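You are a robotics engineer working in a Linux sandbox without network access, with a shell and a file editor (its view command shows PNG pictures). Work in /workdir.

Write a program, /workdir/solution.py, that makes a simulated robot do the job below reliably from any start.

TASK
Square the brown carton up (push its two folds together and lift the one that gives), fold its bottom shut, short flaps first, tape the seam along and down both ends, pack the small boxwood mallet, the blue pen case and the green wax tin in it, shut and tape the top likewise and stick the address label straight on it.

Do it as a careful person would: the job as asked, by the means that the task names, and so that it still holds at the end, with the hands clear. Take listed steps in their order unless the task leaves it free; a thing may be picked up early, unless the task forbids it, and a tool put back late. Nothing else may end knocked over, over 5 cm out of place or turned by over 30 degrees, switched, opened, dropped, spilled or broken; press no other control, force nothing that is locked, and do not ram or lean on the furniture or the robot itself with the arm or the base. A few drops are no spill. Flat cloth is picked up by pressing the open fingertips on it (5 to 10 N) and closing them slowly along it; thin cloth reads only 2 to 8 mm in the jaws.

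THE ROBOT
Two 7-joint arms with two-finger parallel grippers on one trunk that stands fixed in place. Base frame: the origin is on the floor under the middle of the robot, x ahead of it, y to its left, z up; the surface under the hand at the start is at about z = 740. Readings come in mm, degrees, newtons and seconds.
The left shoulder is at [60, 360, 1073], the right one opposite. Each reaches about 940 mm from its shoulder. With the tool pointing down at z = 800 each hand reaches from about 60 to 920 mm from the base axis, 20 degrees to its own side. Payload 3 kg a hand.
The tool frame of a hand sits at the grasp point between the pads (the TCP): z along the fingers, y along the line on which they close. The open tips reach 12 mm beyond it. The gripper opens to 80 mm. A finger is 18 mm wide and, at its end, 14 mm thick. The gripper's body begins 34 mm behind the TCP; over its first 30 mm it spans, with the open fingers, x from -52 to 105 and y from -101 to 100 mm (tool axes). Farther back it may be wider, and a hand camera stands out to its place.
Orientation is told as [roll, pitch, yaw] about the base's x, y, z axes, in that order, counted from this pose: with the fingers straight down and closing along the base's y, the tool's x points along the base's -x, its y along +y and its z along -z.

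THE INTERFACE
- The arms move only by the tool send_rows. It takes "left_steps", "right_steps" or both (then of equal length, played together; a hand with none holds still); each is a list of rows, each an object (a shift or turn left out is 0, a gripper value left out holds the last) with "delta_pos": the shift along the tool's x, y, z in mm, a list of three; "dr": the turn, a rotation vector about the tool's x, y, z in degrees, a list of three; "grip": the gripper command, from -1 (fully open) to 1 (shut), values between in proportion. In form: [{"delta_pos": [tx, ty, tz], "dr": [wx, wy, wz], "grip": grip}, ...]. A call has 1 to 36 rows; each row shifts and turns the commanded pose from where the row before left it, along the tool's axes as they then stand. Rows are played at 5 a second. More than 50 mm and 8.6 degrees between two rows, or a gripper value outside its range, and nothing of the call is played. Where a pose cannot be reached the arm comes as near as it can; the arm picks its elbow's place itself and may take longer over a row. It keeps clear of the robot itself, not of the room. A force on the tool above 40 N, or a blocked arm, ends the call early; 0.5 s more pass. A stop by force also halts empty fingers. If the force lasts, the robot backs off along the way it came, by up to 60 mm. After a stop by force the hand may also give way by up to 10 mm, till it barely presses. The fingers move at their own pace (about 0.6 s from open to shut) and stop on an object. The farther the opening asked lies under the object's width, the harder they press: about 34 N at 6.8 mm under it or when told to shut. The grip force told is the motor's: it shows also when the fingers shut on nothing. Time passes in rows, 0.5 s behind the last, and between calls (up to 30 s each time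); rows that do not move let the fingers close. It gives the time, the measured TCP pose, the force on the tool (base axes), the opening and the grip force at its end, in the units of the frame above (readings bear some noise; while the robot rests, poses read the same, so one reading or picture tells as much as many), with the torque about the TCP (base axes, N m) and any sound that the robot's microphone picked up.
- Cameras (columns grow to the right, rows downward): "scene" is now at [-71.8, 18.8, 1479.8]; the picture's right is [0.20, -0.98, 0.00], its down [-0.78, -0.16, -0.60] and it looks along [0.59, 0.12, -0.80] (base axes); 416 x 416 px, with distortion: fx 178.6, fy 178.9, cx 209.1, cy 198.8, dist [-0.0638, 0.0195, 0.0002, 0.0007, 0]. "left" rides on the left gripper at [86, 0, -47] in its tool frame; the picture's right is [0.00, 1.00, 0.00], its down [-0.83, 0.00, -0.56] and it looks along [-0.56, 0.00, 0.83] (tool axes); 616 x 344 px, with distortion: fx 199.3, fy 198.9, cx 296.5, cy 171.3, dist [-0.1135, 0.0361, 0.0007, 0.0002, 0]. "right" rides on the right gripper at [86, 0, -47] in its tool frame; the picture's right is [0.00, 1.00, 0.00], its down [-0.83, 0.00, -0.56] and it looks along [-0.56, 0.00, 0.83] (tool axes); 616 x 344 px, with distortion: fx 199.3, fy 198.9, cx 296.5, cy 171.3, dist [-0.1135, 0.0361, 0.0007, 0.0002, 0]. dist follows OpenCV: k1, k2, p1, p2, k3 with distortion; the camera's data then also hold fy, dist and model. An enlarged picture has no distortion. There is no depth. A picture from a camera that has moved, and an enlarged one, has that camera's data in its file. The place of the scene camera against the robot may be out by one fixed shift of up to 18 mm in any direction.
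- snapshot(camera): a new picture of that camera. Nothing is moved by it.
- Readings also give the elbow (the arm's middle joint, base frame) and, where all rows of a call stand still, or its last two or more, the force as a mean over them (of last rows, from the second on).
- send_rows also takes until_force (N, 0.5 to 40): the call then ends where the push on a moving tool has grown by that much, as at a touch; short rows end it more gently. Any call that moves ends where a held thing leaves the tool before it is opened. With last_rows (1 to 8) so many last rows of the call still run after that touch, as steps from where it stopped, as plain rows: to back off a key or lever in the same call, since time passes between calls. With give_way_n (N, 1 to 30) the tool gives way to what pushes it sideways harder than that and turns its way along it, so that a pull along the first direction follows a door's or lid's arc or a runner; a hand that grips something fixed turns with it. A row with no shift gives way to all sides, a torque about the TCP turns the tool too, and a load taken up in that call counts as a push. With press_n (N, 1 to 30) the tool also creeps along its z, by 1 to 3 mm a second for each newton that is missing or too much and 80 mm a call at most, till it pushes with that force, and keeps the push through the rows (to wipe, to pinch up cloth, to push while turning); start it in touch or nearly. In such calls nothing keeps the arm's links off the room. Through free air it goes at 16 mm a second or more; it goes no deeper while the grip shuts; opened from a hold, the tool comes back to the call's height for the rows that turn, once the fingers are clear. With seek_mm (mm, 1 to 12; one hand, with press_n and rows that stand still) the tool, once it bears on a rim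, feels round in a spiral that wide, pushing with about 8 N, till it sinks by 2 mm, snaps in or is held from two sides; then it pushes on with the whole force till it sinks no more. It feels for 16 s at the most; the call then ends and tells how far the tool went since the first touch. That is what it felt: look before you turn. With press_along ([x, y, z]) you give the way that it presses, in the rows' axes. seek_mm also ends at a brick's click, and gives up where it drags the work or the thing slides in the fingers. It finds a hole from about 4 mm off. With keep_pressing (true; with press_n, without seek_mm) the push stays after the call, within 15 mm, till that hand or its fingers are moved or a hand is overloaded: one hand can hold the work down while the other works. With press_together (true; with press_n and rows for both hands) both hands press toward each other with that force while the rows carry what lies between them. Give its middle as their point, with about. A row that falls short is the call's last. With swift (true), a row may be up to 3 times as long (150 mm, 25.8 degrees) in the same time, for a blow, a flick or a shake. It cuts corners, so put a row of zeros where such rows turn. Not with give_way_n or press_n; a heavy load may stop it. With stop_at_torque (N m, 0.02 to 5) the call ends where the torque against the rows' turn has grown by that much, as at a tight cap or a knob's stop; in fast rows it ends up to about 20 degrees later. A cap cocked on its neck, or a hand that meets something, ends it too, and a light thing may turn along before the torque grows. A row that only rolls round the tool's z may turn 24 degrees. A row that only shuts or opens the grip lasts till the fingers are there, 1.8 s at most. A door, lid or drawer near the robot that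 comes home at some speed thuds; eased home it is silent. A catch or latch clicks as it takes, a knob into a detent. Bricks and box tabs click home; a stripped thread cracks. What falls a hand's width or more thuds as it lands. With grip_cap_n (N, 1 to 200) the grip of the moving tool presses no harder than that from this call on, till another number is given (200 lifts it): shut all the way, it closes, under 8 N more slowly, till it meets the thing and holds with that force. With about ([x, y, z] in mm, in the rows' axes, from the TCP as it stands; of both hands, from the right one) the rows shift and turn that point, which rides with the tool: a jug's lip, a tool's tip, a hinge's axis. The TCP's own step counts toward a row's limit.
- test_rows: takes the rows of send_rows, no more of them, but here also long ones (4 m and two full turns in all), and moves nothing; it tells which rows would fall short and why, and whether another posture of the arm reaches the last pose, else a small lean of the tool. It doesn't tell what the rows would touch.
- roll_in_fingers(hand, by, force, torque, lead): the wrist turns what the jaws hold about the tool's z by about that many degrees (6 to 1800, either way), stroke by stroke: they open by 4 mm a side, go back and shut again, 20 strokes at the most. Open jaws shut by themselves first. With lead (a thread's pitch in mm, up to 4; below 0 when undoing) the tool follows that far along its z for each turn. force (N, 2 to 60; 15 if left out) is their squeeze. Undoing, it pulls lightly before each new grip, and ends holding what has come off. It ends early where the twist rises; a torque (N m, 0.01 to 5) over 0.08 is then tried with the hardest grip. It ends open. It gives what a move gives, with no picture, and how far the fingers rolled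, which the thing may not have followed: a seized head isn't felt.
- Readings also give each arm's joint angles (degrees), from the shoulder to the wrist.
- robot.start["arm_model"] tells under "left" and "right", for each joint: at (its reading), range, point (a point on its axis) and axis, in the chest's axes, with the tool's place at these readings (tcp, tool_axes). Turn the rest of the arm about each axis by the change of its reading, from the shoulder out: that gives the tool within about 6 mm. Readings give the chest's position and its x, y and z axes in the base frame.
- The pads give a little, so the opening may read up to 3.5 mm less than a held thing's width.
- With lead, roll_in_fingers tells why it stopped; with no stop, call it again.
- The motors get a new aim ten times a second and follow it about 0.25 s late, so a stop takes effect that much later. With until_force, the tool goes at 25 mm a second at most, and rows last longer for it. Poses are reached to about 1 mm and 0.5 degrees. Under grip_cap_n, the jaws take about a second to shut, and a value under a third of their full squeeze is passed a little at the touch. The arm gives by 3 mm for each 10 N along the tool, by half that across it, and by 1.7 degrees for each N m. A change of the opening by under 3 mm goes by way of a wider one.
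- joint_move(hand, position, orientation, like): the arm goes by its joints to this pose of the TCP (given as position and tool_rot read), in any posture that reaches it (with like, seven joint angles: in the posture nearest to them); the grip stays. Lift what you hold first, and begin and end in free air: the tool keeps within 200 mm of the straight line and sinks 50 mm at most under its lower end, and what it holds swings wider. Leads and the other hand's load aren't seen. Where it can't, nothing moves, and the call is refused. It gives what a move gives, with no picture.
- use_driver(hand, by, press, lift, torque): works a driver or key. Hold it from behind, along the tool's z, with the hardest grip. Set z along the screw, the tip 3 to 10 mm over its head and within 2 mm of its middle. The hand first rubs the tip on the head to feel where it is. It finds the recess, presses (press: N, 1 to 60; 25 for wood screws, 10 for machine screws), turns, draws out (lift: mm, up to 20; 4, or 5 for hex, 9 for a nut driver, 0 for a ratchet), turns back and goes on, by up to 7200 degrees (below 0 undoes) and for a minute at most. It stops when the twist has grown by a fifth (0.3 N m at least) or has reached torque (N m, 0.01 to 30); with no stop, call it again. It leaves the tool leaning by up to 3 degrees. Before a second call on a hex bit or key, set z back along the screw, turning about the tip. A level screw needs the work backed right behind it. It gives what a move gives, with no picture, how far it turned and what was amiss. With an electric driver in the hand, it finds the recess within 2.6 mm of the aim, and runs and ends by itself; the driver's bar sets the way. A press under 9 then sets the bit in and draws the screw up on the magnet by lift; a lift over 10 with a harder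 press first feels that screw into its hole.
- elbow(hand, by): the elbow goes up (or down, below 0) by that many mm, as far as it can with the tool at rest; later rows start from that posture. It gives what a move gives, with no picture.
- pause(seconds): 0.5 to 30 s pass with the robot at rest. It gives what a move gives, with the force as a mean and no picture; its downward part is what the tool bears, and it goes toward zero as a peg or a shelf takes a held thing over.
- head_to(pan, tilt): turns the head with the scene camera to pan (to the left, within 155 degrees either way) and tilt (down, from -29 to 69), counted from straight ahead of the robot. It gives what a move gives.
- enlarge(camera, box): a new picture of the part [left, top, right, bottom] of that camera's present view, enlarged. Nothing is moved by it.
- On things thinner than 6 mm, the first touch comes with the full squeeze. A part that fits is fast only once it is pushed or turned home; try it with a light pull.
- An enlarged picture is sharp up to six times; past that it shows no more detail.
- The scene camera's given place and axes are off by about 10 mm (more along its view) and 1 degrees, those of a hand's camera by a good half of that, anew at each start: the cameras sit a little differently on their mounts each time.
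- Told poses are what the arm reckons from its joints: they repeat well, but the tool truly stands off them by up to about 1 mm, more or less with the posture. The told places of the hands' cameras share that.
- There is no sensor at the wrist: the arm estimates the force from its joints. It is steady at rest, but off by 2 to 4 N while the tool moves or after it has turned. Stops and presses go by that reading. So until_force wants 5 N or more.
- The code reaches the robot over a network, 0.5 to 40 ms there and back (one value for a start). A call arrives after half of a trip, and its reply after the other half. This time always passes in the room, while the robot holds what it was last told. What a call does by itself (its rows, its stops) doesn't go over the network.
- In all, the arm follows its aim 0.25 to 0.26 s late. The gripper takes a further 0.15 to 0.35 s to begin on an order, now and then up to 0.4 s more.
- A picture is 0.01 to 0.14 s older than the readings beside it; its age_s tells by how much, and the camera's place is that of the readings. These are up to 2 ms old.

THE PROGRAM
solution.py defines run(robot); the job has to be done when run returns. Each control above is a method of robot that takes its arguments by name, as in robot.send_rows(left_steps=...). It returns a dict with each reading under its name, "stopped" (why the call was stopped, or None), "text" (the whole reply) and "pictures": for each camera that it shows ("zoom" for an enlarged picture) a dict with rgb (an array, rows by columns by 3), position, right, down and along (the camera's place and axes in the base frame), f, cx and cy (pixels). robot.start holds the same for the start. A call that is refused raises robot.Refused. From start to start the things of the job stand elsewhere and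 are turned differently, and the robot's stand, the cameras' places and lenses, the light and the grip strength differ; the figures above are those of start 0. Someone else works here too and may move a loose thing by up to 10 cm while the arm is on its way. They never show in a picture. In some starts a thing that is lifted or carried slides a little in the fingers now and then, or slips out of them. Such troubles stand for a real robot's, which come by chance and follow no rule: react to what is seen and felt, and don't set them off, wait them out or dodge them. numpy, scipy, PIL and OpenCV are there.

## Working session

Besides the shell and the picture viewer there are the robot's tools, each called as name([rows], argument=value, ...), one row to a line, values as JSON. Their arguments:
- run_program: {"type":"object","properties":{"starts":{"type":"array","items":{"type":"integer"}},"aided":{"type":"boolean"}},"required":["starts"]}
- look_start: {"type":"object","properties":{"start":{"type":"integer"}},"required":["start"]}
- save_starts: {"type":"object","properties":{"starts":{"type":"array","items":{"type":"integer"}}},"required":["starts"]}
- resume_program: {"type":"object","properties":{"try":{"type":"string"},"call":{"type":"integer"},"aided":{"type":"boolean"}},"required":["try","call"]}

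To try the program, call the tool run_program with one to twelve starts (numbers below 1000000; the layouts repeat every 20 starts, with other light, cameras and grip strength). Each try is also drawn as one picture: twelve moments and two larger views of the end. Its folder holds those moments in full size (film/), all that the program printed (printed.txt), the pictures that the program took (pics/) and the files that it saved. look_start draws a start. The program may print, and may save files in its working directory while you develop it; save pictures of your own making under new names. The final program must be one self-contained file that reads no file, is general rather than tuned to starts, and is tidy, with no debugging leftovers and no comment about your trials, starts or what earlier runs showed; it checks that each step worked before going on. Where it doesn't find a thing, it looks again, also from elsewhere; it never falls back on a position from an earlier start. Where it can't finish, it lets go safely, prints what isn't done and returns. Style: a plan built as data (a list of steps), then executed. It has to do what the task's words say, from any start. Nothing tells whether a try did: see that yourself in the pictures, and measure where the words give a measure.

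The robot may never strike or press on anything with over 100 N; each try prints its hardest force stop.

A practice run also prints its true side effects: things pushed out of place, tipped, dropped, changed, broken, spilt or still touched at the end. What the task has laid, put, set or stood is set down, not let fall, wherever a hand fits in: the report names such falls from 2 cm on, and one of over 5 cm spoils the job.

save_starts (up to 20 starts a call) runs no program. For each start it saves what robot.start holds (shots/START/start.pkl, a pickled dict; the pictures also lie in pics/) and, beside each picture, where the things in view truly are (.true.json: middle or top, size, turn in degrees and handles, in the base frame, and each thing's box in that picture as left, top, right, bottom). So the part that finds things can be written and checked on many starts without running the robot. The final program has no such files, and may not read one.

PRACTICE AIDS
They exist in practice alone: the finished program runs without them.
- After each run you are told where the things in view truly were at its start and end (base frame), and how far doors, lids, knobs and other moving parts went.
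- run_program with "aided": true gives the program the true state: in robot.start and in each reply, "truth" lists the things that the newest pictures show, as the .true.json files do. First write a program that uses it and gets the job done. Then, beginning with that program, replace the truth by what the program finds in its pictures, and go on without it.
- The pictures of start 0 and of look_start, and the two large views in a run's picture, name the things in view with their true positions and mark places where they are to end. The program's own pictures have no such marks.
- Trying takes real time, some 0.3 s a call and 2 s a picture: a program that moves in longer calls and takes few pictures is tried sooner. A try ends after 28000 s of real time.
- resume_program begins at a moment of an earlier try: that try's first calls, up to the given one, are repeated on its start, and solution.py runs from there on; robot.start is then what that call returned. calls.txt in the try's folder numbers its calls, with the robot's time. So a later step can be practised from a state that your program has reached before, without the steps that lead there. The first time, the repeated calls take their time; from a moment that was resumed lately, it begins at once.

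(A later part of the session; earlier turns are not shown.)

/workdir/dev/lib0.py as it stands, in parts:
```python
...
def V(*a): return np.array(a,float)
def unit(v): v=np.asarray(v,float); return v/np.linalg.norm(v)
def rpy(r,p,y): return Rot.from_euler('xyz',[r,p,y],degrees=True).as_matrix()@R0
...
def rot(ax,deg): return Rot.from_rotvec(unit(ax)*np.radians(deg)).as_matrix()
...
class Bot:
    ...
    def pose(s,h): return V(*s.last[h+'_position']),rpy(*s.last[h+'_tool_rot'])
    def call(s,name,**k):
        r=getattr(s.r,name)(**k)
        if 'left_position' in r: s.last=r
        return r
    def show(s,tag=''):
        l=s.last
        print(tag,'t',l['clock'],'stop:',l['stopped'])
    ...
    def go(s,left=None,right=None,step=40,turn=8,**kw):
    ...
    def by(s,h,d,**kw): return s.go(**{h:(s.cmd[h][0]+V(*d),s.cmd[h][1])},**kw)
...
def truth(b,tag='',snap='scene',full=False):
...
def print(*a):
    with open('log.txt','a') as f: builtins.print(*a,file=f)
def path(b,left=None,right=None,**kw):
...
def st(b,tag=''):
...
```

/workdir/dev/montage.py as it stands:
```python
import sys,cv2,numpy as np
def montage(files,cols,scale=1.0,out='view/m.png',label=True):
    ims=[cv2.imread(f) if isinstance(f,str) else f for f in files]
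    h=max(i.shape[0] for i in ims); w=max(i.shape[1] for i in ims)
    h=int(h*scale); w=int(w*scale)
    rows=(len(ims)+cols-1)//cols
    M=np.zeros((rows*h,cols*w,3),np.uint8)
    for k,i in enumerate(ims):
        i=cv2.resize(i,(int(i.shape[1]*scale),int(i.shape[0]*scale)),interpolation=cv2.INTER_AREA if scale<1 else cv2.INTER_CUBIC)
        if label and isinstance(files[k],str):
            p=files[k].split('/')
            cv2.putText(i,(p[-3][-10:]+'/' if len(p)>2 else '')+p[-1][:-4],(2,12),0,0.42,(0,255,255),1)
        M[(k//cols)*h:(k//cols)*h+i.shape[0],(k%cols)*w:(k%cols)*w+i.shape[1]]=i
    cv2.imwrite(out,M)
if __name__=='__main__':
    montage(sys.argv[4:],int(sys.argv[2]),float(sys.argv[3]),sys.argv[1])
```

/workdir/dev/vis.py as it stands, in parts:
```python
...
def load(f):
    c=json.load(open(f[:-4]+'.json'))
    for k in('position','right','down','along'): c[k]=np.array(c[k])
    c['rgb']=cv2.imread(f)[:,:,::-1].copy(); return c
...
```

run_program(starts=[0], aided=true)

```text
start 0: the program ran to its end; ended at 68 s after 54 calls; force stops 1, the hardest at 61 N; side effects: none; picture: runs/009_start0/film.png
truly, at the start (base frame, mm): brown carton middle [410.0, -5.0, 742.0], turned -90.0 degrees; small boxwood mallet middle [299.0, 252.0, 765.0], turned 0.0 degrees; brown carton inside top [365.0, -5.0, 828.0], turned -90.0 degrees; blue pen case middle [463.0, 255.0, 752.0], turned -88.0 degrees; green wax tin middle [385.0, 210.0, 752.0], turned -90.0 degrees; address label middle [570.0, 235.0, 815.0], turned -90.0 degrees; brown carton left wall middle [410.0, 30.0, 749.0], turned to 2.0 degrees (shut 90.0, open 0.0); brown carton left bottom flap middle [320.0, 30.0, 749.0], turned to 0.0 degrees (shut 90.0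, open 0.0); brown carton left top flap middle [500.0, 30.0, 749.0], turned to 0.0 degrees (shut 90.0, open 0.0); brown carton front bottom flap middle [316.0, -5.0, 742.0], turned to 0.0 degrees (shut 90.0, open 0.0); brown carton front top flap middle [504.0, -5.0, 742.0], turned to 0.0 degrees (shut 90.0, open 0.0); brown carton back wall middle [410.0, -175.0, 752.0], turned to 178.0 degrees (shut 90.0, open 0.0); label feeder middle [596.0, 235.0, 777.0], turned -90.0 degrees; brown carton back bottom flap middle [316.0, -175.0, 752.0], turned to 0.0 degrees (shut 90.0, open 0.0); brown carton back top flap middle [504.0, -175.0, 752.0], turned to 0.0 degrees (shut 90.0, open 0.0)
truly, at the end (base frame, mm): brown carton middle [410.0, 4.0, 742.0], turned -90.0 degrees; small boxwood mallet middle [299.0, 253.0, 765.0], turned -3.0 degrees; brown carton inside top [365.0, 4.0, 828.0], turned -90.0 degrees; blue pen case middle [463.0, 255.0, 752.0], turned -88.0 degrees; green wax tin middle [385.0, 210.0, 752.0], turned -90.0 degrees; address label middle [570.0, 235.0, 815.0], turned -90.0 degrees; blue tape gun middle [423.0, -398.0, 769.0], turned 10.0 degrees; brown carton left wall middle [410.0, 39.0, 749.0], turned to 2.0 degrees (shut 90.0, open 0.0); brown carton right wall middle [410.0, -201.0, 745.0], turned to 2.0 degrees (shut 90.0, open 0.0); brown carton left top flap middle [500.0, 39.0, 749.0], turned to 0.0 degrees (shut 90.0, open 0.0); brown carton left bottom flap middle [320.0, 39.0, 749.0], turned to 0.0 degrees (shut 90.0, open 0.0); brown carton back wall middle [410.0, -166.0, 752.0], turned to 178.0 degrees (shut 90.0, open 0.0); brown carton right bottom flap middle [320.0, -201.0, 745.0], turned to -0.0 degrees (shut 90.0, open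 0.0); brown carton right top flap middle [500.0, -201.0, 745.0], turned to -0.1 degrees (shut 90.0, open 0.0); brown carton back top flap middle [504.0, -166.0, 751.0], turned to 0.2 degrees (shut 90.0, open 0.0); brown carton back bottom flap middle [316.0, -166.0, 751.0], turned to 0.2 degrees (shut 90.0, open 0.0)
truly, parts that move: brown carton left wall turns from 90 (shut) to 0 (open) degrees: 2 at the start, 2 to 8.5 on the way, 2 at the end; brown carton left bottom flap turns from 90 (shut) to 0 (open) degrees: 0 at the start, 0 to 0 on the way, 0 at the end; brown carton left top flap turns from 90 (shut) to 0 (open) degrees: 0 at the start, 0 to 0 on the way, 0 at the end; brown carton front bottom flap turns from 90 (shut) to 0 (open) degrees: 0 at the start, 0 to 0.1 on the way, 0 at the end; brown carton front top flap turns from 90 (shut) to 0 (open) degrees: 0 at the start, 0 to 0.1 on the way, 0 at the end; brown carton back wall turns from 90 (shut) to 0 (open) degrees: 178 at the start, 171.5 to 178 on the way, 178 at the end; brown carton back bottom flap turns from 90 (shut) to 0 (open) degrees: 0 at the start, 0 to 0.2 on the way, 0.2 at the end; brown carton back top flap turns from 90 (shut) to 0 (open) degrees: 0 at the start, 0 to 0.2 on the way, 0.2 at the end
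```

```bash
cd /workdir; cat $(dev/last)/log.txt; python3 dev/montage.py view/m.png 2 1 $(dev/last)/pics/*zoom.png
```

```text
--- 0 0 741 741 C[410.0, -5.0, 742.0] y-90.0 t0 bb:0.0 bt:0.0 bw:178.0 fb:0.0 lb:0.0 lt:0.0 lw:2.0 rt:-0.0 rw:2.0 
down t8 l[409,128,754] F[1,-3,-1] g60 r[409,-309,755] F[0,0,1] g60 C[410,-5,742] y-90 t0 lw:2.0 rw:2.0 
touch t10 l[409,129,754] F[2,-2,-3] g60 r[410,-300,755] F[0,-1,-1] g60 C[410,-1,742] y-90 t0 lw:2.0 rw:2.0 in row 8 (right hand): the force on the tool changed by as much as 
sq t11 l[409,129,754] F[2,4,-2] g60 r[410,-300,755] F[-2,-7,0] g60 C[410,-1,742] y-90 t0 lw:2.0 rw:2.0 
sq t12 l[409,129,754] F[2,11,1] g60 r[410,-300,755] F[-2,-13,0] g60 C[410,-1,742] y-90 t0 lw:2.0 rw:2.0 
up t14 l[409,129,754] F[1,12,-1] g60 r[409,-299,765] F[-1,-14,-2] g60 C[410,-1,742] y-90 t0 lw:5.4 rw:5.4 
up t16 l[409,129,754] F[2,11,1] g60 r[409,-298,774] F[0,-14,-2] g60 C[410,-1,742] y-90 t0 lw:8.5 rw:8.5 
off t17 l[409,129,754] F[2,-2,-2] g60 r[410,-308,766] F[-1,0,-1] g60 C[410,-3,742] y-90 t0 lw:2.0 rw:2.0 
--- 15 0 740.3 742 C[410.0, -3.0, 742.0] y-90.0 t0 bb:0.1 bt:0.1 bw:178.0 fb:0.1 lb:0.0 lt:0.0 lw:2.0 rt:-0.0 rw:2.0 
down t20 l[409,133,754] F[3,-3,2] g60 r[411,-310,754] F[0,0,0] g60 C[410,-3,742] y-90 t0 lw:2.0 rw:2.0 
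touch t23 l[408,135,754] F[3,-2,-2] g60 r[411,-295,754] F[0,0,-1] g60 C[410,4,742] y-90 t0 lw:2.0 rw:2.0 in row 10 (right hand): the force on the tool changed by as much as
sq t24 l[409,134,754] F[2,4,-3] g60 r[410,-295,754] F[0,-6,-1] g60 C[410,4,742] y-90 t0 lw:2.0 rw:2.0 
sq t25 l[409,134,754] F[2,13,-1] g60 r[410,-295,754] F[0,-16,1] g60 C[410,4,742] y-90 t0 lw:2.0 rw:2.0 
up t27 l[409,135,754] F[1,14,-1] g60 r[410,-294,764] F[-1,-16,-1] g60 C[410,4,745] y-90 t1 lw:2.0 rw:2.0 
up t28 l[409,135,754] F[2,14,-3] g60 r[410,-294,774] F[0,-17,-1] g60 C[410,4,748] y-90 t3 lw:2.0 rw:2.0 
off t30 l[409,135,754] F[1,-2,-2] g60 r[410,-304,765] F[-1,0,-1] g60 C[410,1,742] y-90 t0 lw:2.0 rw:2.0 
--- 15 15 740.3 742 C[410.0, 1.0, 742.0] y-90.0 t0 bb:0.1 bt:0.1 bw:178.0 fb:0.0 lb:0.0 lt:0.0 lw:2.0 rt:-0.1 rw:2.0 
down t34 l[408,139,754] F[4,-1,-2] g60 r[412,-312,763] F[-3,-5,28] g60 C[410,1,742] y-90 t0 lw:2.0 rw:2.0 
touch t35 l[408,139,754] F[3,-2,0] g60 r[413,-308,762] F[0,-1,0] g60 C[410,1,742] y-90 t0 lw:2.0 rw:2.0 in row 5 (right hand): the force on the tool changed by as much as 
sq t36 l[408,137,754] F[3,-3,-3] g60 r[414,-306,768] F[-5,-3,17] g60 C[410,1,742] y-90 t0 lw:2.0 rw:2.0 
sq t37 l[408,134,754] F[3,-1,-2] g60 r[414,-305,767] F[-1,-7,18] g60 C[410,1,742] y-90 t0 lw:2.0 rw:2.0 
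up t39 l[408,134,754] F[2,-1,-2] g60 r[413,-301,772] F[0,-1,-1] g60 C[410,1,742] y-90 t0 lw:2.0 rw:2.0 
up t40 l[408,134,754] F[3,0,-2] g60 r[414,-302,783] F[0,0,0] g60 C[410,1,742] y-90 t0 lw:2.0 rw:2.0 
off t42 l[408,139,754] F[2,-2,0] g60 r[413,-316,773] F[0,1,0] g60 C[410,1,742] y-90 t0 lw:2.0 rw:2.0 
--- 15 -15 740.3 742 C[410.0, 1.0, 742.0] y-90.0 t0 bb:0.1 bt:0.1 bw:178.0 fb:0.0 lb:0.0 lt:0.0 lw:2.0 rt:-0.1 rw:2.0 
down t45 l[408,139,754] F[3,0,1] g60 r[411,-302,757] F[-1,-1,1] g60 C[410,1,742] y-90 t0 lw:2.0 rw:2.0 
   RESYNC left 5.8 0.8
touch t48 l[408,141,754] F[3,-1,-2] g60 r[411,-288,756] F[0,0,-1] g60 C[410,10,742] y-90 t0 lw:2.0 rw:2.0 in row 10 (right hand): the force on the tool changed by as much as
sq t49 l[408,140,754] F[3,3,-1] g60 r[410,-288,756] F[1,-6,0] g60 C[410,10,742] y-90 t0 lw:2.0 rw:2.0 
sq t50 l[408,140,754] F[3,13,-2] g60 r[410,-289,756] F[2,-14,0] g60 C[410,9,742] y-90 t0 lw:2.0 rw:2.0 
up t51 l[408,140,754] F[2,12,0] g60 r[410,-288,765] F[1,-15,0] g60 C[410,10,745] y-90 t1 lw:2.0 rw:2.0 
up t53 l[408,140,754] F[3,14,-3] g60 r[410,-288,774] F[0,-15,0] g60 C[410,10,747] y-90 t2 lw:2.0 rw:2.0 
off t54 l[408,140,754] F[2,-1,-2] g60 r[411,-297,766] F[2,-1,0] g60 C[410,6,742] y-90 t0 lw:2.0 rw:2.0 
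--- 15 15 743.5 750 C[410.0, 6.0, 742.0] y-90.0 t0 bt:0.2 bw:178.0 fb:0.0 ft:0.0 lb:0.0 lt:0.0 lw:2.0 rt:-0.1 rw:2.0 
down t58 l[409,140,756] F[2,-2,-1] g60 r[411,-306,765] F[-2,-1,21] g60 C[410,6,742] y-90 t0 lw:2.0 rw:2.0 
touch t60 l[409,141,756] F[3,-2,-4] g60 r[412,-300,764] F[-1,3,3] g60 C[410,6,742] y-90 t0 lw:2.0 rw:2.0 in row 5 (right hand): the force on the tool changed by as much as 
sq t61 l[410,138,756] F[2,-2,-2] g60 r[413,-300,768] F[-3,-1,12] g60 C[410,6,742] y-90 t0 lw:2.0 rw:2.0 
sq t62 l[410,136,756] F[3,-1,-3] g60 r[413,-299,768] F[0,-6,12] g60 C[410,4,742] y-90 t0 lw:2.0 rw:2.0 
up t64 l[410,136,756] F[3,-4,-3] g60 r[413,-296,774] F[0,0,-1] g60 C[410,4,742] y-90 t0 lw:2.0 rw:2.0 
up t65 l[409,135,756] F[2,-2,-1] g60 r[412,-295,785] F[1,-1,0] g60 C[410,4,742] y-90 t0 lw:2.0 rw:2.0 
off t67 l[410,140,756] F[3,-1,-2] g60 r[412,-310,774] F[0,1,0] g60 C[410,4,742] y-90 t0 lw:2.0 rw:2.0 
```

View /workdir/view/m.png

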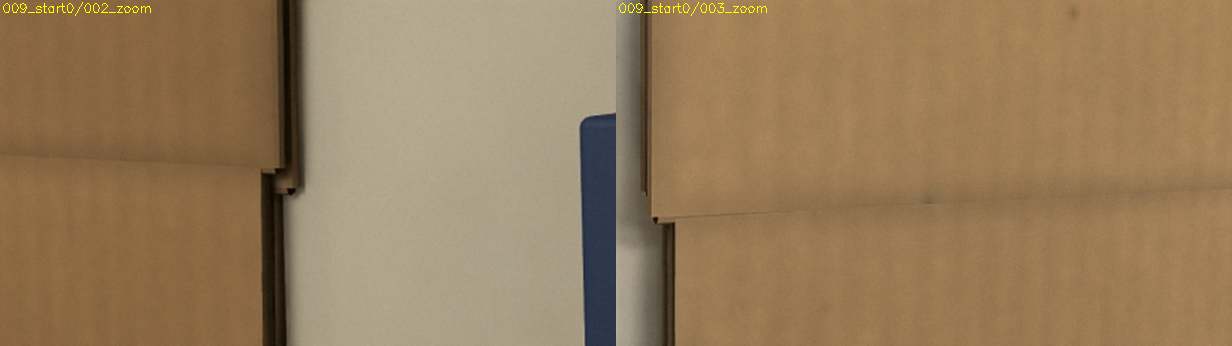

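```bash
cd /workdir
cat dev/lib0.py > solution.py; cat >> solution.py <<'E'
def run(robot):
    b=Bot(robot)
    RL=rpy(0,0,-90); RR=rpy(0,0,90)
    b.go(left=(V(410,140,900),RL,-.5),right=(V(410,-320,900),RR,-.5))
    for top in(45,90):
        T=truth(b,f'--- {top}'); y0=T['inside']['top'][1]; th0=T['left wall']['now']
        t=np.radians(th0); yf=y0-120-170*np.cos(t); zf=max(753.5,744+170*np.sin(t))
        b.go(left=(V(410,y0+133,850),RL),right=(V(410,yf-16,850),RR))
        b.go(left=(V(410,y0+133,753.5),RL),right=(V(410,yf-16,zf),RR),step=20)
        if th0<5:
            b.by('right',(0,25,0),step=2,until_force=6); st(b,'touch')
            b.go(left=(b.cmd['left'][0]-V(0,6,0),RL),right=(b.cmd['right'][0]+V(0,6,0),RR),step=2); st(b,'sq')
        y0=truth(b,'',None)['inside']['top'][1]; pl=b.pose('left')[0]
        def fold(th): t=np.radians(th); return V(410,y0-120-170*np.cos(t)-9.5-3*np.sin(t)+np.interp(th,[8,25],[6,0]),max(753.5+170*np.sin(t)-6-np.interp(th,[8,40],[0,4]),0))
        def lft(th):
            tl=np.interp(th,[25,70],[0,22]); R=rot((1,0,0),-tl)@RL
            return (V(410,y0+120+9.5-np.interp(th,[8,25],[6,0]),753.5)+V(0,9,-12)-R@V(9,0,12),R)
        A=[a for a in list(range(3,21,2))+list(range(21,top+1,3)) if a>th0]
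        for k in range(0,len(A),6):
            path(b,right=[(fold(t),RR) for t in A[k:k+6]],left=[lft(t) for t in A[k:k+6]]); st(b,A[k:k+6][-1])
        b.call('snapshot',camera='scene')
        for k in range(len(A)-1,3,-5):
            path(b,right=[(fold(t)-V(0,8,0),RR) for t in A[k:max(0,k-5):-1]]); st(b,A[max(1,k-4)])
        b.by('right',(0,-20,0)); b.by('right',(0,0,100)); b.by('left',(0,15,100)); st(b,'free')
E
```

```text
(no output)
```

run_program(starts=[0], aided=true)

```text
start 0: the program ran to its end; ended at 47 s after 35 calls; force stops 0; side effects: none; picture: runs/010_start0/film.png
truly, at the start (base frame, mm): brown carton middle [410.0, -5.0, 742.0], turned -90.0 degrees; small boxwood mallet middle [299.0, 252.0, 765.0], turned 0.0 degrees; brown carton inside top [365.0, -5.0, 828.0], turned -90.0 degrees; blue pen case middle [463.0, 255.0, 752.0], turned -88.0 degrees; green wax tin middle [385.0, 210.0, 752.0], turned -90.0 degrees; address label middle [570.0, 235.0, 815.0], turned -90.0 degrees; brown carton left wall middle [410.0, 30.0, 749.0], turned to 2.0 degrees (shut 90.0, open 0.0); brown carton left bottom flap middle [320.0, 30.0, 749.0], turned to 0.0 degrees (shut 90.0, open 0.0); brown carton left top flap middle [500.0, 30.0, 749.0], turned to 0.0 degrees (shut 90.0, open 0.0); brown carton front bottom flap middle [316.0, -5.0, 742.0], turned to 0.0 degrees (shut 90.0, open 0.0); brown carton front top flap middle [504.0, -5.0, 742.0], turned to 0.0 degrees (shut 90.0, open 0.0); brown carton back wall middle [410.0, -175.0, 752.0], turned to 178.0 degrees (shut 90.0, open 0.0); label feeder middle [596.0, 235.0, 777.0], turned -90.0 degrees; brown carton back bottom flap middle [316.0, -175.0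, 752.0], turned to 0.0 degrees (shut 90.0, open 0.0); brown carton back top flap middle [504.0, -175.0, 752.0], turned to 0.0 degrees (shut 90.0, open 0.0)
truly, at the end (base frame, mm): brown carton middle [411.0, 1.0, 742.0], turned -90.0 degrees; small boxwood mallet middle [299.0, 254.0, 765.0], turned -2.0 degrees; brown carton inside top [367.0, 1.0, 828.0], turned -90.0 degrees; blue pen case middle [463.0, 255.0, 752.0], turned -88.0 degrees; green wax tin middle [385.0, 210.0, 752.0], turned -90.0 degrees; address label middle [570.0, 235.0, 815.0], turned -90.0 degrees; brown carton left wall middle [411.0, 44.0, 781.0], turned to 24.6 degrees (shut 90.0, open 0.0); brown carton left bottom flap middle [321.0, 44.0, 781.0], turned to 0.0 degrees (shut 90.0, open 0.0); brown carton left top flap middle [501.0, 44.0, 781.0], turned to 0.0 degrees (shut 90.0, open 0.0); blue tape gun middle [419.0, -416.0, 769.0], turned 10.0 degrees; brown carton right wall middle [411.0, -197.0, 777.0], turned to 24.6 degrees (shut 90.0, open 0.0); brown carton front bottom flap middle [317.0, 1.0, 742.0], turned to 0.3 degrees (shut 90.0, open 0.0); brown carton front top flap middle [505.0, 1.0, 742.0], turned to 0.1 degrees (shut 90.0, open 0.0); brown carton back wall middle [411.0, -154.0, 816.0], turned to 155.4 degrees (shut 90.0, open 0.0); brown carton right bottom flap middle [321.0, -197.0, 777.0], turned to -0.0 degrees (shut 90.0, open 0.0); brown carton right top flap middle [501.0, -197.0, 777.0], turned to -0.0 degrees (shut 90.0, open 0.0)
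truly, parts that move: brown carton left wall turns from 90 (shut) to 0 (open) degrees: 2 at the start, 2 to 102.6 on the way, 24.6 at the end; brown carton left bottom flap turns from 90 (shut) to 0 (open) degrees: 0 at the start, 0 to 0 on the way, 0 at the end; brown carton left top flap turns from 90 (shut) to 0 (open) degrees: 0 at the start, 0 to 0 on the way, 0 at the end; brown carton front bottom flap turns from 90 (shut) to 0 (open) degrees: 0 at the start, 0 to 0.3 on the way, 0.3 at the end; brown carton front top flap turns from 90 (shut) to 0 (open) degrees: 0 at the start, 0 to 0.1 on the way, 0.1 at the end; brown carton back wall turns from 90 (shut) to 0 (open) degrees: 178 at the start, 77.4 to 178 on the way, 155.4 at the end; brown carton back bottom flap turns from 90 (shut) to 0 (open) degrees: 0 at the start, 0 to 0 on the way, 0 at the end; brown carton back top flap turns from 90 (shut) to 0 (open) degrees: 0 at the start, 0 to 0 on the way, 0 at the end
```

```bash
cd /workdir; cat $(dev/last)/log.txt; cat $(dev/last)/calls.txt | tr '\n' ';'
```

```text
--- 45 C[410.0, -5.0, 742.0] y-90.0 t0 bb:0.0 bt:0.0 bw:178.0 fb:0.0 ft:0.0 lb:0.0 lt:0.0 lw:2.0 
touch t8 l[409,129,753] F[2,-2,-2] g60 r[410,-300,754] F[-1,0,-1] g60 C[411,0,742] y-90 t0 lw:2.0 in row 9 (right hand): the force on the tool changed by as much as 
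sq t9 l[409,129,753] F[1,15,2] g60 r[410,-299,754] F[0,-15,1] g60 C[411,0,742] y-90 t0 lw:2.0 
 C[411.0, 0.0, 742.0] y-90.0 t0 bb:0.0 bt:0.0 bw:178.0 fb:0.0 ft:0.0 lb:0.0 lt:0.0 lw:2.0 
13 t11 l[409,131,753] F[1,11,0] g60 r[410,-296,784] F[-1,-15,0] g60 C[411,2,751] y-90 t4 lw:2.0 
27 t12 l[408,135,753] F[3,9,-1] g60 r[410,-286,822] F[-1,-13,1] g60 C[410,7,762] y-90 t10 lw:2.0 
45 t14 l[408,134,754] F[2,2,-3] g60 r[410,-253,864] F[-1,-4,0] g60 C[411,2,743] y-90 t1 lw:43.5 
33 t16 l[409,132,754] F[3,-2,-2] g60 r[410,-282,837] F[-1,0,-1] g60 C[411,0,742] y-90 t0 lw:6.3 
19 t17 l[409,133,754] F[2,-2,-3] g60 r[410,-297,802] F[0,1,1] g60 C[411,0,742] y-90 t0 lw:6.3 
9 t19 l[409,133,754] F[2,-1,-3] g60 r[410,-300,774] F[0,1,2] g60 C[411,0,742] y-90 t0 lw:6.3 
free t22 l[409,148,854] F[2,-1,-2] g60 r[410,-320,874] F[-1,0,0] g60 C[411,0,742] y-90 t0 lw:6.3 
--- 90 C[411.0, 0.0, 742.0] y-90.0 t0 bb:0.0 bt:0.0 bw:173.7 fb:0.3 ft:0.0 lb:0.0 lt:0.0 lw:6.3 
 C[411.0, 0.0, 742.0] y-90.0 t0 bb:0.0 bt:0.0 bw:173.7 fb:0.3 ft:0.0 lb:0.0 lt:0.0 lw:6.3 
17 t26 l[409,130,753] F[2,6,-2] g60 r[410,-292,795] F[0,-8,2] g60 C[411,0,742] y-90 t0 lw:16.7 
33 t28 l[410,132,753] F[3,2,-4] g60 r[410,-274,836] F[-2,-3,0] g60 C[411,0,742] y-90 t0 lw:32.1 
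51 t29 l[409,134,754] F[2,1,-4] g60 r[410,-241,876] F[-1,-3,2] g60 C[411,1,744] y-90 t1 lw:50.4 
69 t31 l[409,135,755] F[3,1,-4] g60 r[410,-194,902] F[-1,-2,0] g60 C[411,1,746] y-90 t2 lw:70.2 
87 t33 l[409,136,755] F[4,3,-1] g60 r[410,-142,914] F[-1,-3,0] g60 C[411,-27,744] y-90 t1 lw:95.4 
90 t34 l[409,136,755] F[4,2,-1] g60 r[409,-133,913] F[-1,-2,0] g60 C[411,-35,742] y-90 t0 lw:102.6 
78 t35 l[409,136,755] F[4,-1,-2] g60 r[410,-176,910] F[0,0,0] g60 C[411,-1,743] y-90 t1 lw:74.6 
63 t37 l[409,136,755] F[4,0,0] g60 r[410,-218,895] F[-1,-2,0] g60 C[411,0,742] y-90 t0 lw:59.4 
48 t38 l[409,136,755] F[3,-2,0] g60 r[410,-254,870] F[-1,1,-2] g60 C[411,0,742] y-90 t0 lw:42.4 
33 t40 l[409,136,755] F[3,-2,-1] g60 r[410,-282,837] F[-2,2,1] g60 C[411,1,742] y-90 t0 lw:32.1 
19 t41 l[409,136,755] F[2,-2,-1] g60 r[410,-297,802] F[0,1,0] g60 C[411,1,742] y-90 t0 lw:32.1 
9 t43 l[409,136,755] F[4,-1,-2] g60 r[410,-300,774] F[0,2,-1] g60 C[411,1,742] y-90 t0 lw:24.7 
   NOTE hardest press of base, trunk or arm so far: 32 N
free t47 l[406,125,804] F[4,-2,-1] g60 r[410,-320,874] F[-1,1,0] g60 C[411,1,742] y-90 t0 lw:24.6 in row 3 (left hand): the arm was blocked (forearm on something out
1 3.0 s send_rows;2 3.0 s snapshot;3 4.0 s send_rows;4 5.5 s send_rows;5 7.8 s send_rows;6 8.9 s send_rows;7 10.6 s send_rows;8 12.3 s send_rows;9 14.0 s send_rows;10 14.1 s snapshot;11 15.6 s send_rows;12 17.1 s send_rows;13 18.6 s send_rows;14 19.3 s send_rows;15 20.5 s send_rows;16 21.8 s send_rows;17 21.8 s snapshot;18 22.7 s send_rows;19 24.2 s send_rows;20 25.9 s send_rows;21 27.6 s send_rows;22 29.4 s send_rows;23 31.1 s send_rows;24 32.8 s send_rows;25 33.5 s send_rows;26 33.5 s snapshot;27 35.1 s send_rows;28 36.6 s send_rows;29 38.1 s send_rows;30 39.6 s send_rows;31 41.1 s send_rows;32 42.7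 s send_rows;33 43.4 s send_rows;34 44.8 s send_rows;35 46.6 s send_rows;
```

```bash
cd /workdir
cat dev/lib0.py > solution.py; cat >> solution.py <<'E'
def run(robot):
    b=Bot(robot)
    RR=rpy(0,0,90)
    T=truth(b); y0=T['inside']['top'][1]
    def tip(th,s): t=np.radians(th); return (V(410,y0-120-s*np.cos(t)-3.5*np.sin(t)-8,743.5+s*np.sin(t)-3.5*np.cos(t)+11),RR)
    path(b,right=[tip(103,s) for s in(155,150,145,140)]); st(b)
    path(b,right=[tip(t,140) for t in range(105,120,2)]); st(b)
    r=b.call('elbow',hand='left',by=100); print(r['left_elbow'],r['left_joint angles'])
    T=truth(b,'',None); y0=T['inside']['top'][1]; th=int(T['left wall']['now'])
    path(b,right=[tip(t,140) for t in range(th,th+6,2)]); st(b)
    b.go(left=(V(410,190,830),rot((1,0,0),-15)@rpy(0,0,-90)),step=10); st(b)
    b.go(left=(V(410,280,900),rpy(0,0,-90))); b.go(left=(V(410,280,1000),rpy(0,0,-90))); st(b)
    T=truth(b); y0=T['inside']['top'][1]; th=int(T['left wall']['now'])
    if th<100: return
    A=list(range(th,156,3))
    path(b,right=[tip(t,140) for t in A]); st(b)
    for t in(140,125,115,105):
        b.go(right=tip(t,140),step=8); st(b,t)
    b.by('right',(0,-100,100),step=8); st(b)
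    b.call('pause',seconds=10); st(b)
E
```

```text
(no output)
```

resume_program(try="runs/010_start0", call=25, aided=true)

```text
start 0: the program crashed; ended at 40 s after 5 calls; force stops 1, the hardest at 61 N; side effects: order box is still touched; order box right is still touched; order box left is still touched; order box left top is still touched; order box back top is still touched; pressed on wallx+ with the arm or base; picture: runs/011_start0/film.png
truly, at the start (base frame, mm): brown carton middle [410.0, -5.0, 742.0], turned -90.0 degrees; small boxwood mallet middle [299.0, 252.0, 765.0], turned 0.0 degrees; brown carton inside top [365.0, -5.0, 828.0], turned -90.0 degrees; blue pen case middle [463.0, 255.0, 752.0], turned -88.0 degrees; green wax tin middle [385.0, 210.0, 752.0], turned -90.0 degrees; address label middle [570.0, 235.0, 815.0], turned -90.0 degrees; brown carton left wall middle [410.0, 30.0, 749.0], turned to 2.0 degrees (shut 90.0, open 0.0); brown carton left bottom flap middle [320.0, 30.0, 749.0], turned to 0.0 degrees (shut 90.0, open 0.0); brown carton left top flap middle [500.0, 30.0, 749.0], turned to 0.0 degrees (shut 90.0, open 0.0); brown carton front bottom flap middle [316.0, -5.0, 742.0], turned to 0.0 degrees (shut 90.0, open 0.0); brown carton front top flap middle [504.0, -5.0, 742.0], turned to 0.0 degrees (shut 90.0, open 0.0); brown carton back wall middle [410.0, -175.0, 752.0], turned to 178.0 degrees (shut 90.0, open 0.0); label feeder middle [596.0, 235.0, 777.0], turned -90.0 degrees; brown carton back bottom flap middle [316.0, -175.0, 752.0], turned to 0.0 degrees (shut 90.0, open 0.0); brown carton back top flap middle [504.0, -175.0, 752.0], turned to 0.0 degrees (shut 90.0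, open 0.0)
truly, at the end (base frame, mm): brown carton middle [380.0, -103.0, 794.0], turned -76.0 degrees; small boxwood mallet middle [301.0, 252.0, 765.0], turned -4.0 degrees; brown carton inside top [341.0, -149.0, 871.0], turned -76.0 degrees; blue pen case middle [463.0, 255.0, 752.0], turned -88.0 degrees; green wax tin middle [372.0, 184.0, 752.0], turned -103.0 degrees; address label middle [570.0, 235.0, 815.0], turned -90.0 degrees; brown carton right wall middle [396.0, -184.0, 826.0], turned to 135.0 degrees (shut 90.0, open 0.0); brown carton left wall middle [343.0, 31.0, 925.0], turned to 135.1 degrees (shut 90.0, open 0.0); brown carton right top flap middle [484.0, -164.0, 831.0], turned to -0.0 degrees (shut 90.0, open 0.0); brown carton left top flap middle [430.0, 33.0, 936.0], turned to 24.8 degrees (shut 90.0, open 0.0); brown carton right bottom flap middle [309.0, -203.0, 821.0], turned to -0.2 degrees (shut 90.0, open 0.0); brown carton left bottom flap middle [256.0, 12.0, 920.0], turned to 0.0 degrees (shut 90.0, open 0.0); brown carton back wall middle [359.0, -49.0, 957.0], turned to 45.0 degrees (shut 90.0, open 0.0); brown carton front top flap middle [472.0, -83.0, 800.0], turned to 0.1 degrees (shut 90.0, open 0.0); brown carton front bottom flap middle [289.0, -124.0, 791.0], turned to 2.5 degrees (shut 90.0, open 0.0); brown carton back top flap middle [449.0, -35.0, 974.0], turned to -17.6 degrees (shut 90.0, open 0.0)
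truly, parts that move: brown carton left wall turns from 90 (shut) to 0 (open) degrees: 2 at the start, 2 to 135.1 on the way, 135.1 at the end; brown carton left bottom flap turns from 90 (shut) to 0 (open) degrees: 0 at the start, 0 to 0 on the way, 0 at the end; brown carton left top flap turns from 90 (shut) to 0 (open) degrees: 0 at the start, 0 to 24.8 on the way, 24.8 at the end; brown carton front bottom flap turns from 90 (shut) to 0 (open) degrees: 0 at the start, 0 to 2.5 on the way, 2.5 at the end; brown carton front top flap turns from 90 (shut) to 0 (open) degrees: 0 at the start, 0 to 0.1 on the way, 0.1 at the end; brown carton back wall turns from 90 (shut) to 0 (open) degrees: 178 at the start, 45 to 178 on the way, 45 at the end; brown carton back bottom flap turns from 90 (shut) to 0 (open) degrees: 0 at the start, 0 to 0 on the way, 0 at the end; brown carton back top flap turns from 90 (shut) to 0 (open) degrees: 0 at the start, -17.6 to 0 on the way, -17.6 at the end
Traceback (most recent call last):
  File "solution.py", line 114, in run
    path(b,right=[tip(t,140) for t in range(th,th+6,2)]); st(b)
    ~~~~^^^^^^^^^^^^^^^^^^^^^^^^^^^^^^^^^^^^^^^^^^^^^^^^
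  File "solution.py", line 84, in path
    r=b.call('send_rows',**{k:v[i:i+36] for k,v in rows.items()},**kw)
  File "solution.py", line 21, in call
    r=getattr(s.r,name)(**k)
Refused: row 1 steps farther than a row can; nothing moved
```

```bash
cd /workdir; cat $(dev/last)/log.txt; cat $(dev/last)/calls.txt | tail -22| tr '\n' ';'
```

```text
 C[411.0, -35.0, 742.0] y-90.0 t0 bb:0.0 bt:0.0 bw:77.4 fb:0.3 ft:0.1 lb:0.0 lt:0.0 lw:102.6 rb:-0.0 
 t35 l[410,136,755] F[4,2,-1] g60 r[410,-135,892] F[0,-1,0] g60 C[411,-38,742] y-90 t0 lw:104.9 
 t37 l[411,140,757] F[2,17,-2] g60 r[411,-102,880] F[0,-16,6] g60 C[411,-61,753] y-90 t5 lw:131.6 
[307.9, 469.0, 1255.0] [-39.2, 48.0, 61.2, 160.7, -10.9, -17.7, -98.3]
 C[380.0, -104.0, 794.0] y-76.0 t25 bb:0.0 bt:-17.6 bw:45.0 fb:2.5 ft:0.1 lb:0.0 lt:24.8 lw:135.1 rb:-0.2 
8 12.3 s send_rows;9 14.0 s send_rows;10 14.1 s snapshot;11 15.6 s send_rows;12 17.1 s send_rows;13 18.6 s send_rows;14 19.3 s send_rows;15 20.5 s send_rows;16 21.8 s send_rows;17 21.8 s snapshot;18 22.7 s send_rows;19 24.2 s send_rows;20 25.9 s send_rows;21 27.6 s send_rows;22 29.4 s send_rows;23 31.1 s send_rows;24 32.8 s send_rows;25 33.5 s send_rows;26 33.5 s snapshot;27 34.9 s send_rows;28 37.0 s send_rows;29 40.4 s elbow;
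```

```bash
cd /workdir
cat > dev/kin.py <<'E'
import numpy as np, pickle
from scipy.spatial.transform import Rotation as Rot
def rodr(a,t):
    K=np.array([[0,-a[2],a[1]],[a[2],0,-a[0]],[-a[1],a[0],0]]); return np.eye(3)+np.sin(t)*K+(1-np.cos(t))*K@K
def logR(R):
    v=np.array([R[2,1]-R[1,2],R[0,2]-R[2,0],R[1,0]-R[0,1]])/2; s=np.linalg.norm(v); c=(np.trace(R)-1)/2
    return v*np.arctan2(s,c)/s if s>1e-9 else v
class Arm:
    def __init__(s,m,chest=(0,0,1073)):
        s.at=np.array(m['at']); s.rng=np.array(m['range']); s.pt=np.array(m['point'])+chest
        s.ax=np.array(m['axis']); s.ax/=np.linalg.norm(s.ax,axis=1)[:,None]
        s.tcp=np.array(m['tcp'])+chest; s.R=Rot.from_matrix(np.array(m['tool_axes']).T).as_matrix()
    def fk(s,q):
        R=np.eye(3); t=np.zeros(3); P=[];A=[]
        for i in range(7):
            P.append(R@s.pt[i]+t); A.append(R@s.ax[i])
            r=rodr(s.ax[i],np.radians(q[i]-s.at[i])); t=t+R@(s.pt[i]-r@s.pt[i]); R=R@r
        return R@s.tcp+t,R@s.R,np.array(P),np.array(A)
    def jac(s,q):
        p,R,P,A=s.fk(q); return p,R,np.vstack([np.cross(A,p-P).T/1000,A.T])
    def ik(s,q,p,R,it=30,bias=None):
        q=np.array(q,float)
        for i in range(it):
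            p0,R0,J=s.jac(q); e=np.r_[(p-p0)/1000,logR(R@R0.T)]
            if np.abs(e).max()<1e-4: break
            free=np.ones(7)
            for k in range(3):
                Jf=J*free; d=np.degrees(Jf.T@np.linalg.solve(Jf@Jf.T+1e-5*np.eye(6),e))
                d*=min(1,8/max(np.abs(d).max(),1e-9))
                bad=((q+d<s.rng[:,0])|(q+d>s.rng[:,1]))&(free>0)
                if not bad.any(): break
                free[bad]=0
            q=np.clip(q+d,s.rng[:,0],s.rng[:,1])
        return q,np.linalg.norm(e[:3])*1000+np.degrees(np.linalg.norm(e[3:]))
    def line(s,q,p,R,n=None):
        p0,R0,_,_=s.fk(q); w=logR(R@R0.T); n=n or int(max(np.linalg.norm(p-p0)/20,np.degrees(np.linalg.norm(w))/4))+1
        for i in range(1,n+1): q,e=s.ik(q,p0+(p-p0)*i/n,Rot.from_rotvec(w*i/n).as_matrix()@R0)
        return q,e
    def margin(s,q): return np.minimum(q-s.rng[:,0],s.rng[:,1]-q)
S=pickle.load(open('/workdir/shots/0/start.pkl','rb'))
ARM={h:Arm(S['arm_model'][h]) for h in('left','right')}
E
python3 - <<'E'
s=open('/workdir/dev/lib0.py').read()
s=s.replace("        if 'left_position' in r: s.last=r\n","""        if 'left_position' in r: s.last=r
        with open('replies.jsonl','a') as f: f.write(json.dumps({'call':name,**{k:v for k,v in r.items() if k not in('pictures','text')},'tail':r['text'].split('head pan, tilt')[-1]},default=str)+'\\n')
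""")
open('/workdir/dev/lib0.py','w').write(s)
E
cat dev/lib0.py > solution.py; cat >> solution.py <<'E'
def gunpose(roller,u,w,gu=-62):
    # gun axes u (to head), v, w (up when lying); tool x=-u.. grasp at (gu,-17)
    u=unit(u); w=unit(w); v=np.cross(w,u)
    return V(*roller)+u*(gu-141.5)+v*(-17+50.5),np.c_[-u,v,-w]
def run(robot):
    b=Bot(robot)
    def J(h='right'): print('     q',b.last[h+'_joint angles'],b.last[h+'_elbow'],'T',b.last[h+'_wrist_torque'],b.last[h+'_finger_force'])
    def gun(snap=None):
        r=b.call('snapshot',camera=snap) if snap else b.last
        for t in r['truth']:
            if 'tape' in t['name']: print('    ',t)
    a=np.radians(10); u=V(np.cos(a),np.sin(a),0); v=V(-np.sin(a),np.cos(a),0); Z=V(0,0,1)
    rl=V(419,-416,769)+u*141.5-v*50.5
    p,R=gunpose(rl,u,Z)
    b.go(right=(p+V(0,0,120),R,-.3)); gun('right')
    b.go(right=(p,R),step=15); st(b); J()
    b.call('pause',seconds=1); st(b); print(b.last['right_wrist_force']); J()
    b.go(right=(p,R,1)); st(b); J()
    b.by('right',(0,0,20),step=4); b.call('pause',seconds=1); st(b); print(b.last['right_wrist_force']); J(); gun()
    b.by('right',(0,0,200),step=20); st(b); J(); gun('right')
    # plane vertical along x, tool pointing +y
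    for k in(30,60,90):
        Q=rot((1,0,0),k); uu=rot(Q@Z,-k/2)@V(1,0,0)
        b.go(right=gunpose((600,-150,920),uu,Q@Z),step=30,turn=6); st(b); J(); gun()
    gun('scene'); gun('right')
    for pitch in(30,60,90,120):
        Q=rot((1,0,0),90); uu=rot(Q@Z,-pitch)@V(1,0,0)
        b.go(right=gunpose((500,-100,860),uu,Q@Z),step=30,turn=6); st(b); J(); gun()
E
```

```text
(no output)
```

run_program(starts=[0], aided=true)

```text
start 0: the program ran to its end; ended at 30 s after 18 calls; force stops 0; side effects: order gun is still touched; picture: runs/012_start0/film.png
truly, at the start (base frame, mm): brown carton middle [410.0, -5.0, 742.0], turned -90.0 degrees; small boxwood mallet middle [299.0, 252.0, 765.0], turned 0.0 degrees; brown carton inside top [365.0, -5.0, 828.0], turned -90.0 degrees; blue pen case middle [463.0, 255.0, 752.0], turned -88.0 degrees; green wax tin middle [385.0, 210.0, 752.0], turned -90.0 degrees; address label middle [570.0, 235.0, 815.0], turned -90.0 degrees; brown carton left wall middle [410.0, 30.0, 749.0], turned to 2.0 degrees (shut 90.0, open 0.0); brown carton left bottom flap middle [320.0, 30.0, 749.0], turned to 0.0 degrees (shut 90.0, open 0.0); brown carton left top flap middle [500.0, 30.0, 749.0], turned to 0.0 degrees (shut 90.0, open 0.0); brown carton front bottom flap middle [316.0, -5.0, 742.0], turned to 0.0 degrees (shut 90.0, open 0.0); brown carton front top flap middle [504.0, -5.0, 742.0], turned to 0.0 degrees (shut 90.0, open 0.0); brown carton back wall middle [410.0, -175.0, 752.0], turned to 178.0 degrees (shut 90.0, open 0.0); label feeder middle [596.0, 235.0, 777.0], turned -90.0 degrees; brown carton back bottom flap middle [316.0, -175.0, 752.0], turned to 0.0 degrees (shut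 90.0, open 0.0); brown carton back top flap middle [504.0, -175.0, 752.0], turned to 0.0 degrees (shut 90.0, open 0.0)
truly, at the end (base frame, mm): brown carton middle [410.0, -5.0, 742.0], turned -90.0 degrees; small boxwood mallet middle [299.0, 252.0, 765.0], turned 0.0 degrees; brown carton inside top [365.0, -5.0, 828.0], turned -90.0 degrees; blue pen case middle [463.0, 255.0, 752.0], turned -88.0 degrees; green wax tin middle [385.0, 210.0, 752.0], turned -90.0 degrees; address label middle [570.0, 235.0, 815.0], turned -90.0 degrees; blue tape gun middle [615.0, -102.0, 956.0], turned -179.0 degrees; brown carton back top flap middle [504.0, -175.0, 752.0], turned to 0.0 degrees (shut 90.0, open 0.0); brown carton front top flap middle [504.0, -5.0, 742.0], turned to 0.0 degrees (shut 90.0, open 0.0); leaflet middle [809.0, -290.0, 873.0], turned -90.0 degrees; brown carton left top flap middle [500.0, 30.0, 749.0], turned to 0.0 degrees (shut 90.0, open 0.0); brown carton back wall middle [410.0, -175.0, 752.0], turned to 178.0 degrees (shut 90.0, open 0.0); label feeder middle [596.0, 235.0, 777.0], turned -90.0 degrees; brown carton left wall middle [410.0, 30.0, 749.0], turned to 2.0 degrees (shut 90.0, open 0.0); brown carton back bottom flap middle [316.0, -175.0, 752.0], turned to 0.0 degrees (shut 90.0, open 0.0); brown carton front bottom flap middle [316.0, -5.0, 742.0], turned to 0.0 degrees (shut 90.0, open 0.0)
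truly, parts that move: brown carton left wall turns from 90 (shut) to 0 (open) degrees: 2 at the start, 2 to 2 on the way, 2 at the end; brown carton left bottom flap turns from 90 (shut) to 0 (open) degrees: 0 at the start, 0 to 0 on the way, 0 at the end; brown carton left top flap turns from 90 (shut) to 0 (open) degrees: 0 at the start, 0 to 0 on the way, 0 at the end; brown carton front bottom flap turns from 90 (shut) to 0 (open) degrees: 0 at the start, 0 to 0 on the way, 0 at the end; brown carton front top flap turns from 90 (shut) to 0 (open) degrees: 0 at the start, 0 to 0 on the way, 0 at the end; brown carton back wall turns from 90 (shut) to 0 (open) degrees: 178 at the start, 178 to 178 on the way, 178 at the end; brown carton back bottom flap turns from 90 (shut) to 0 (open) degrees: 0 at the start, 0 to 0 on the way, 0 at the end; brown carton back top flap turns from 90 (shut) to 0 (open) degrees: 0 at the start, 0 to 0 on the way, 0 at the end
```

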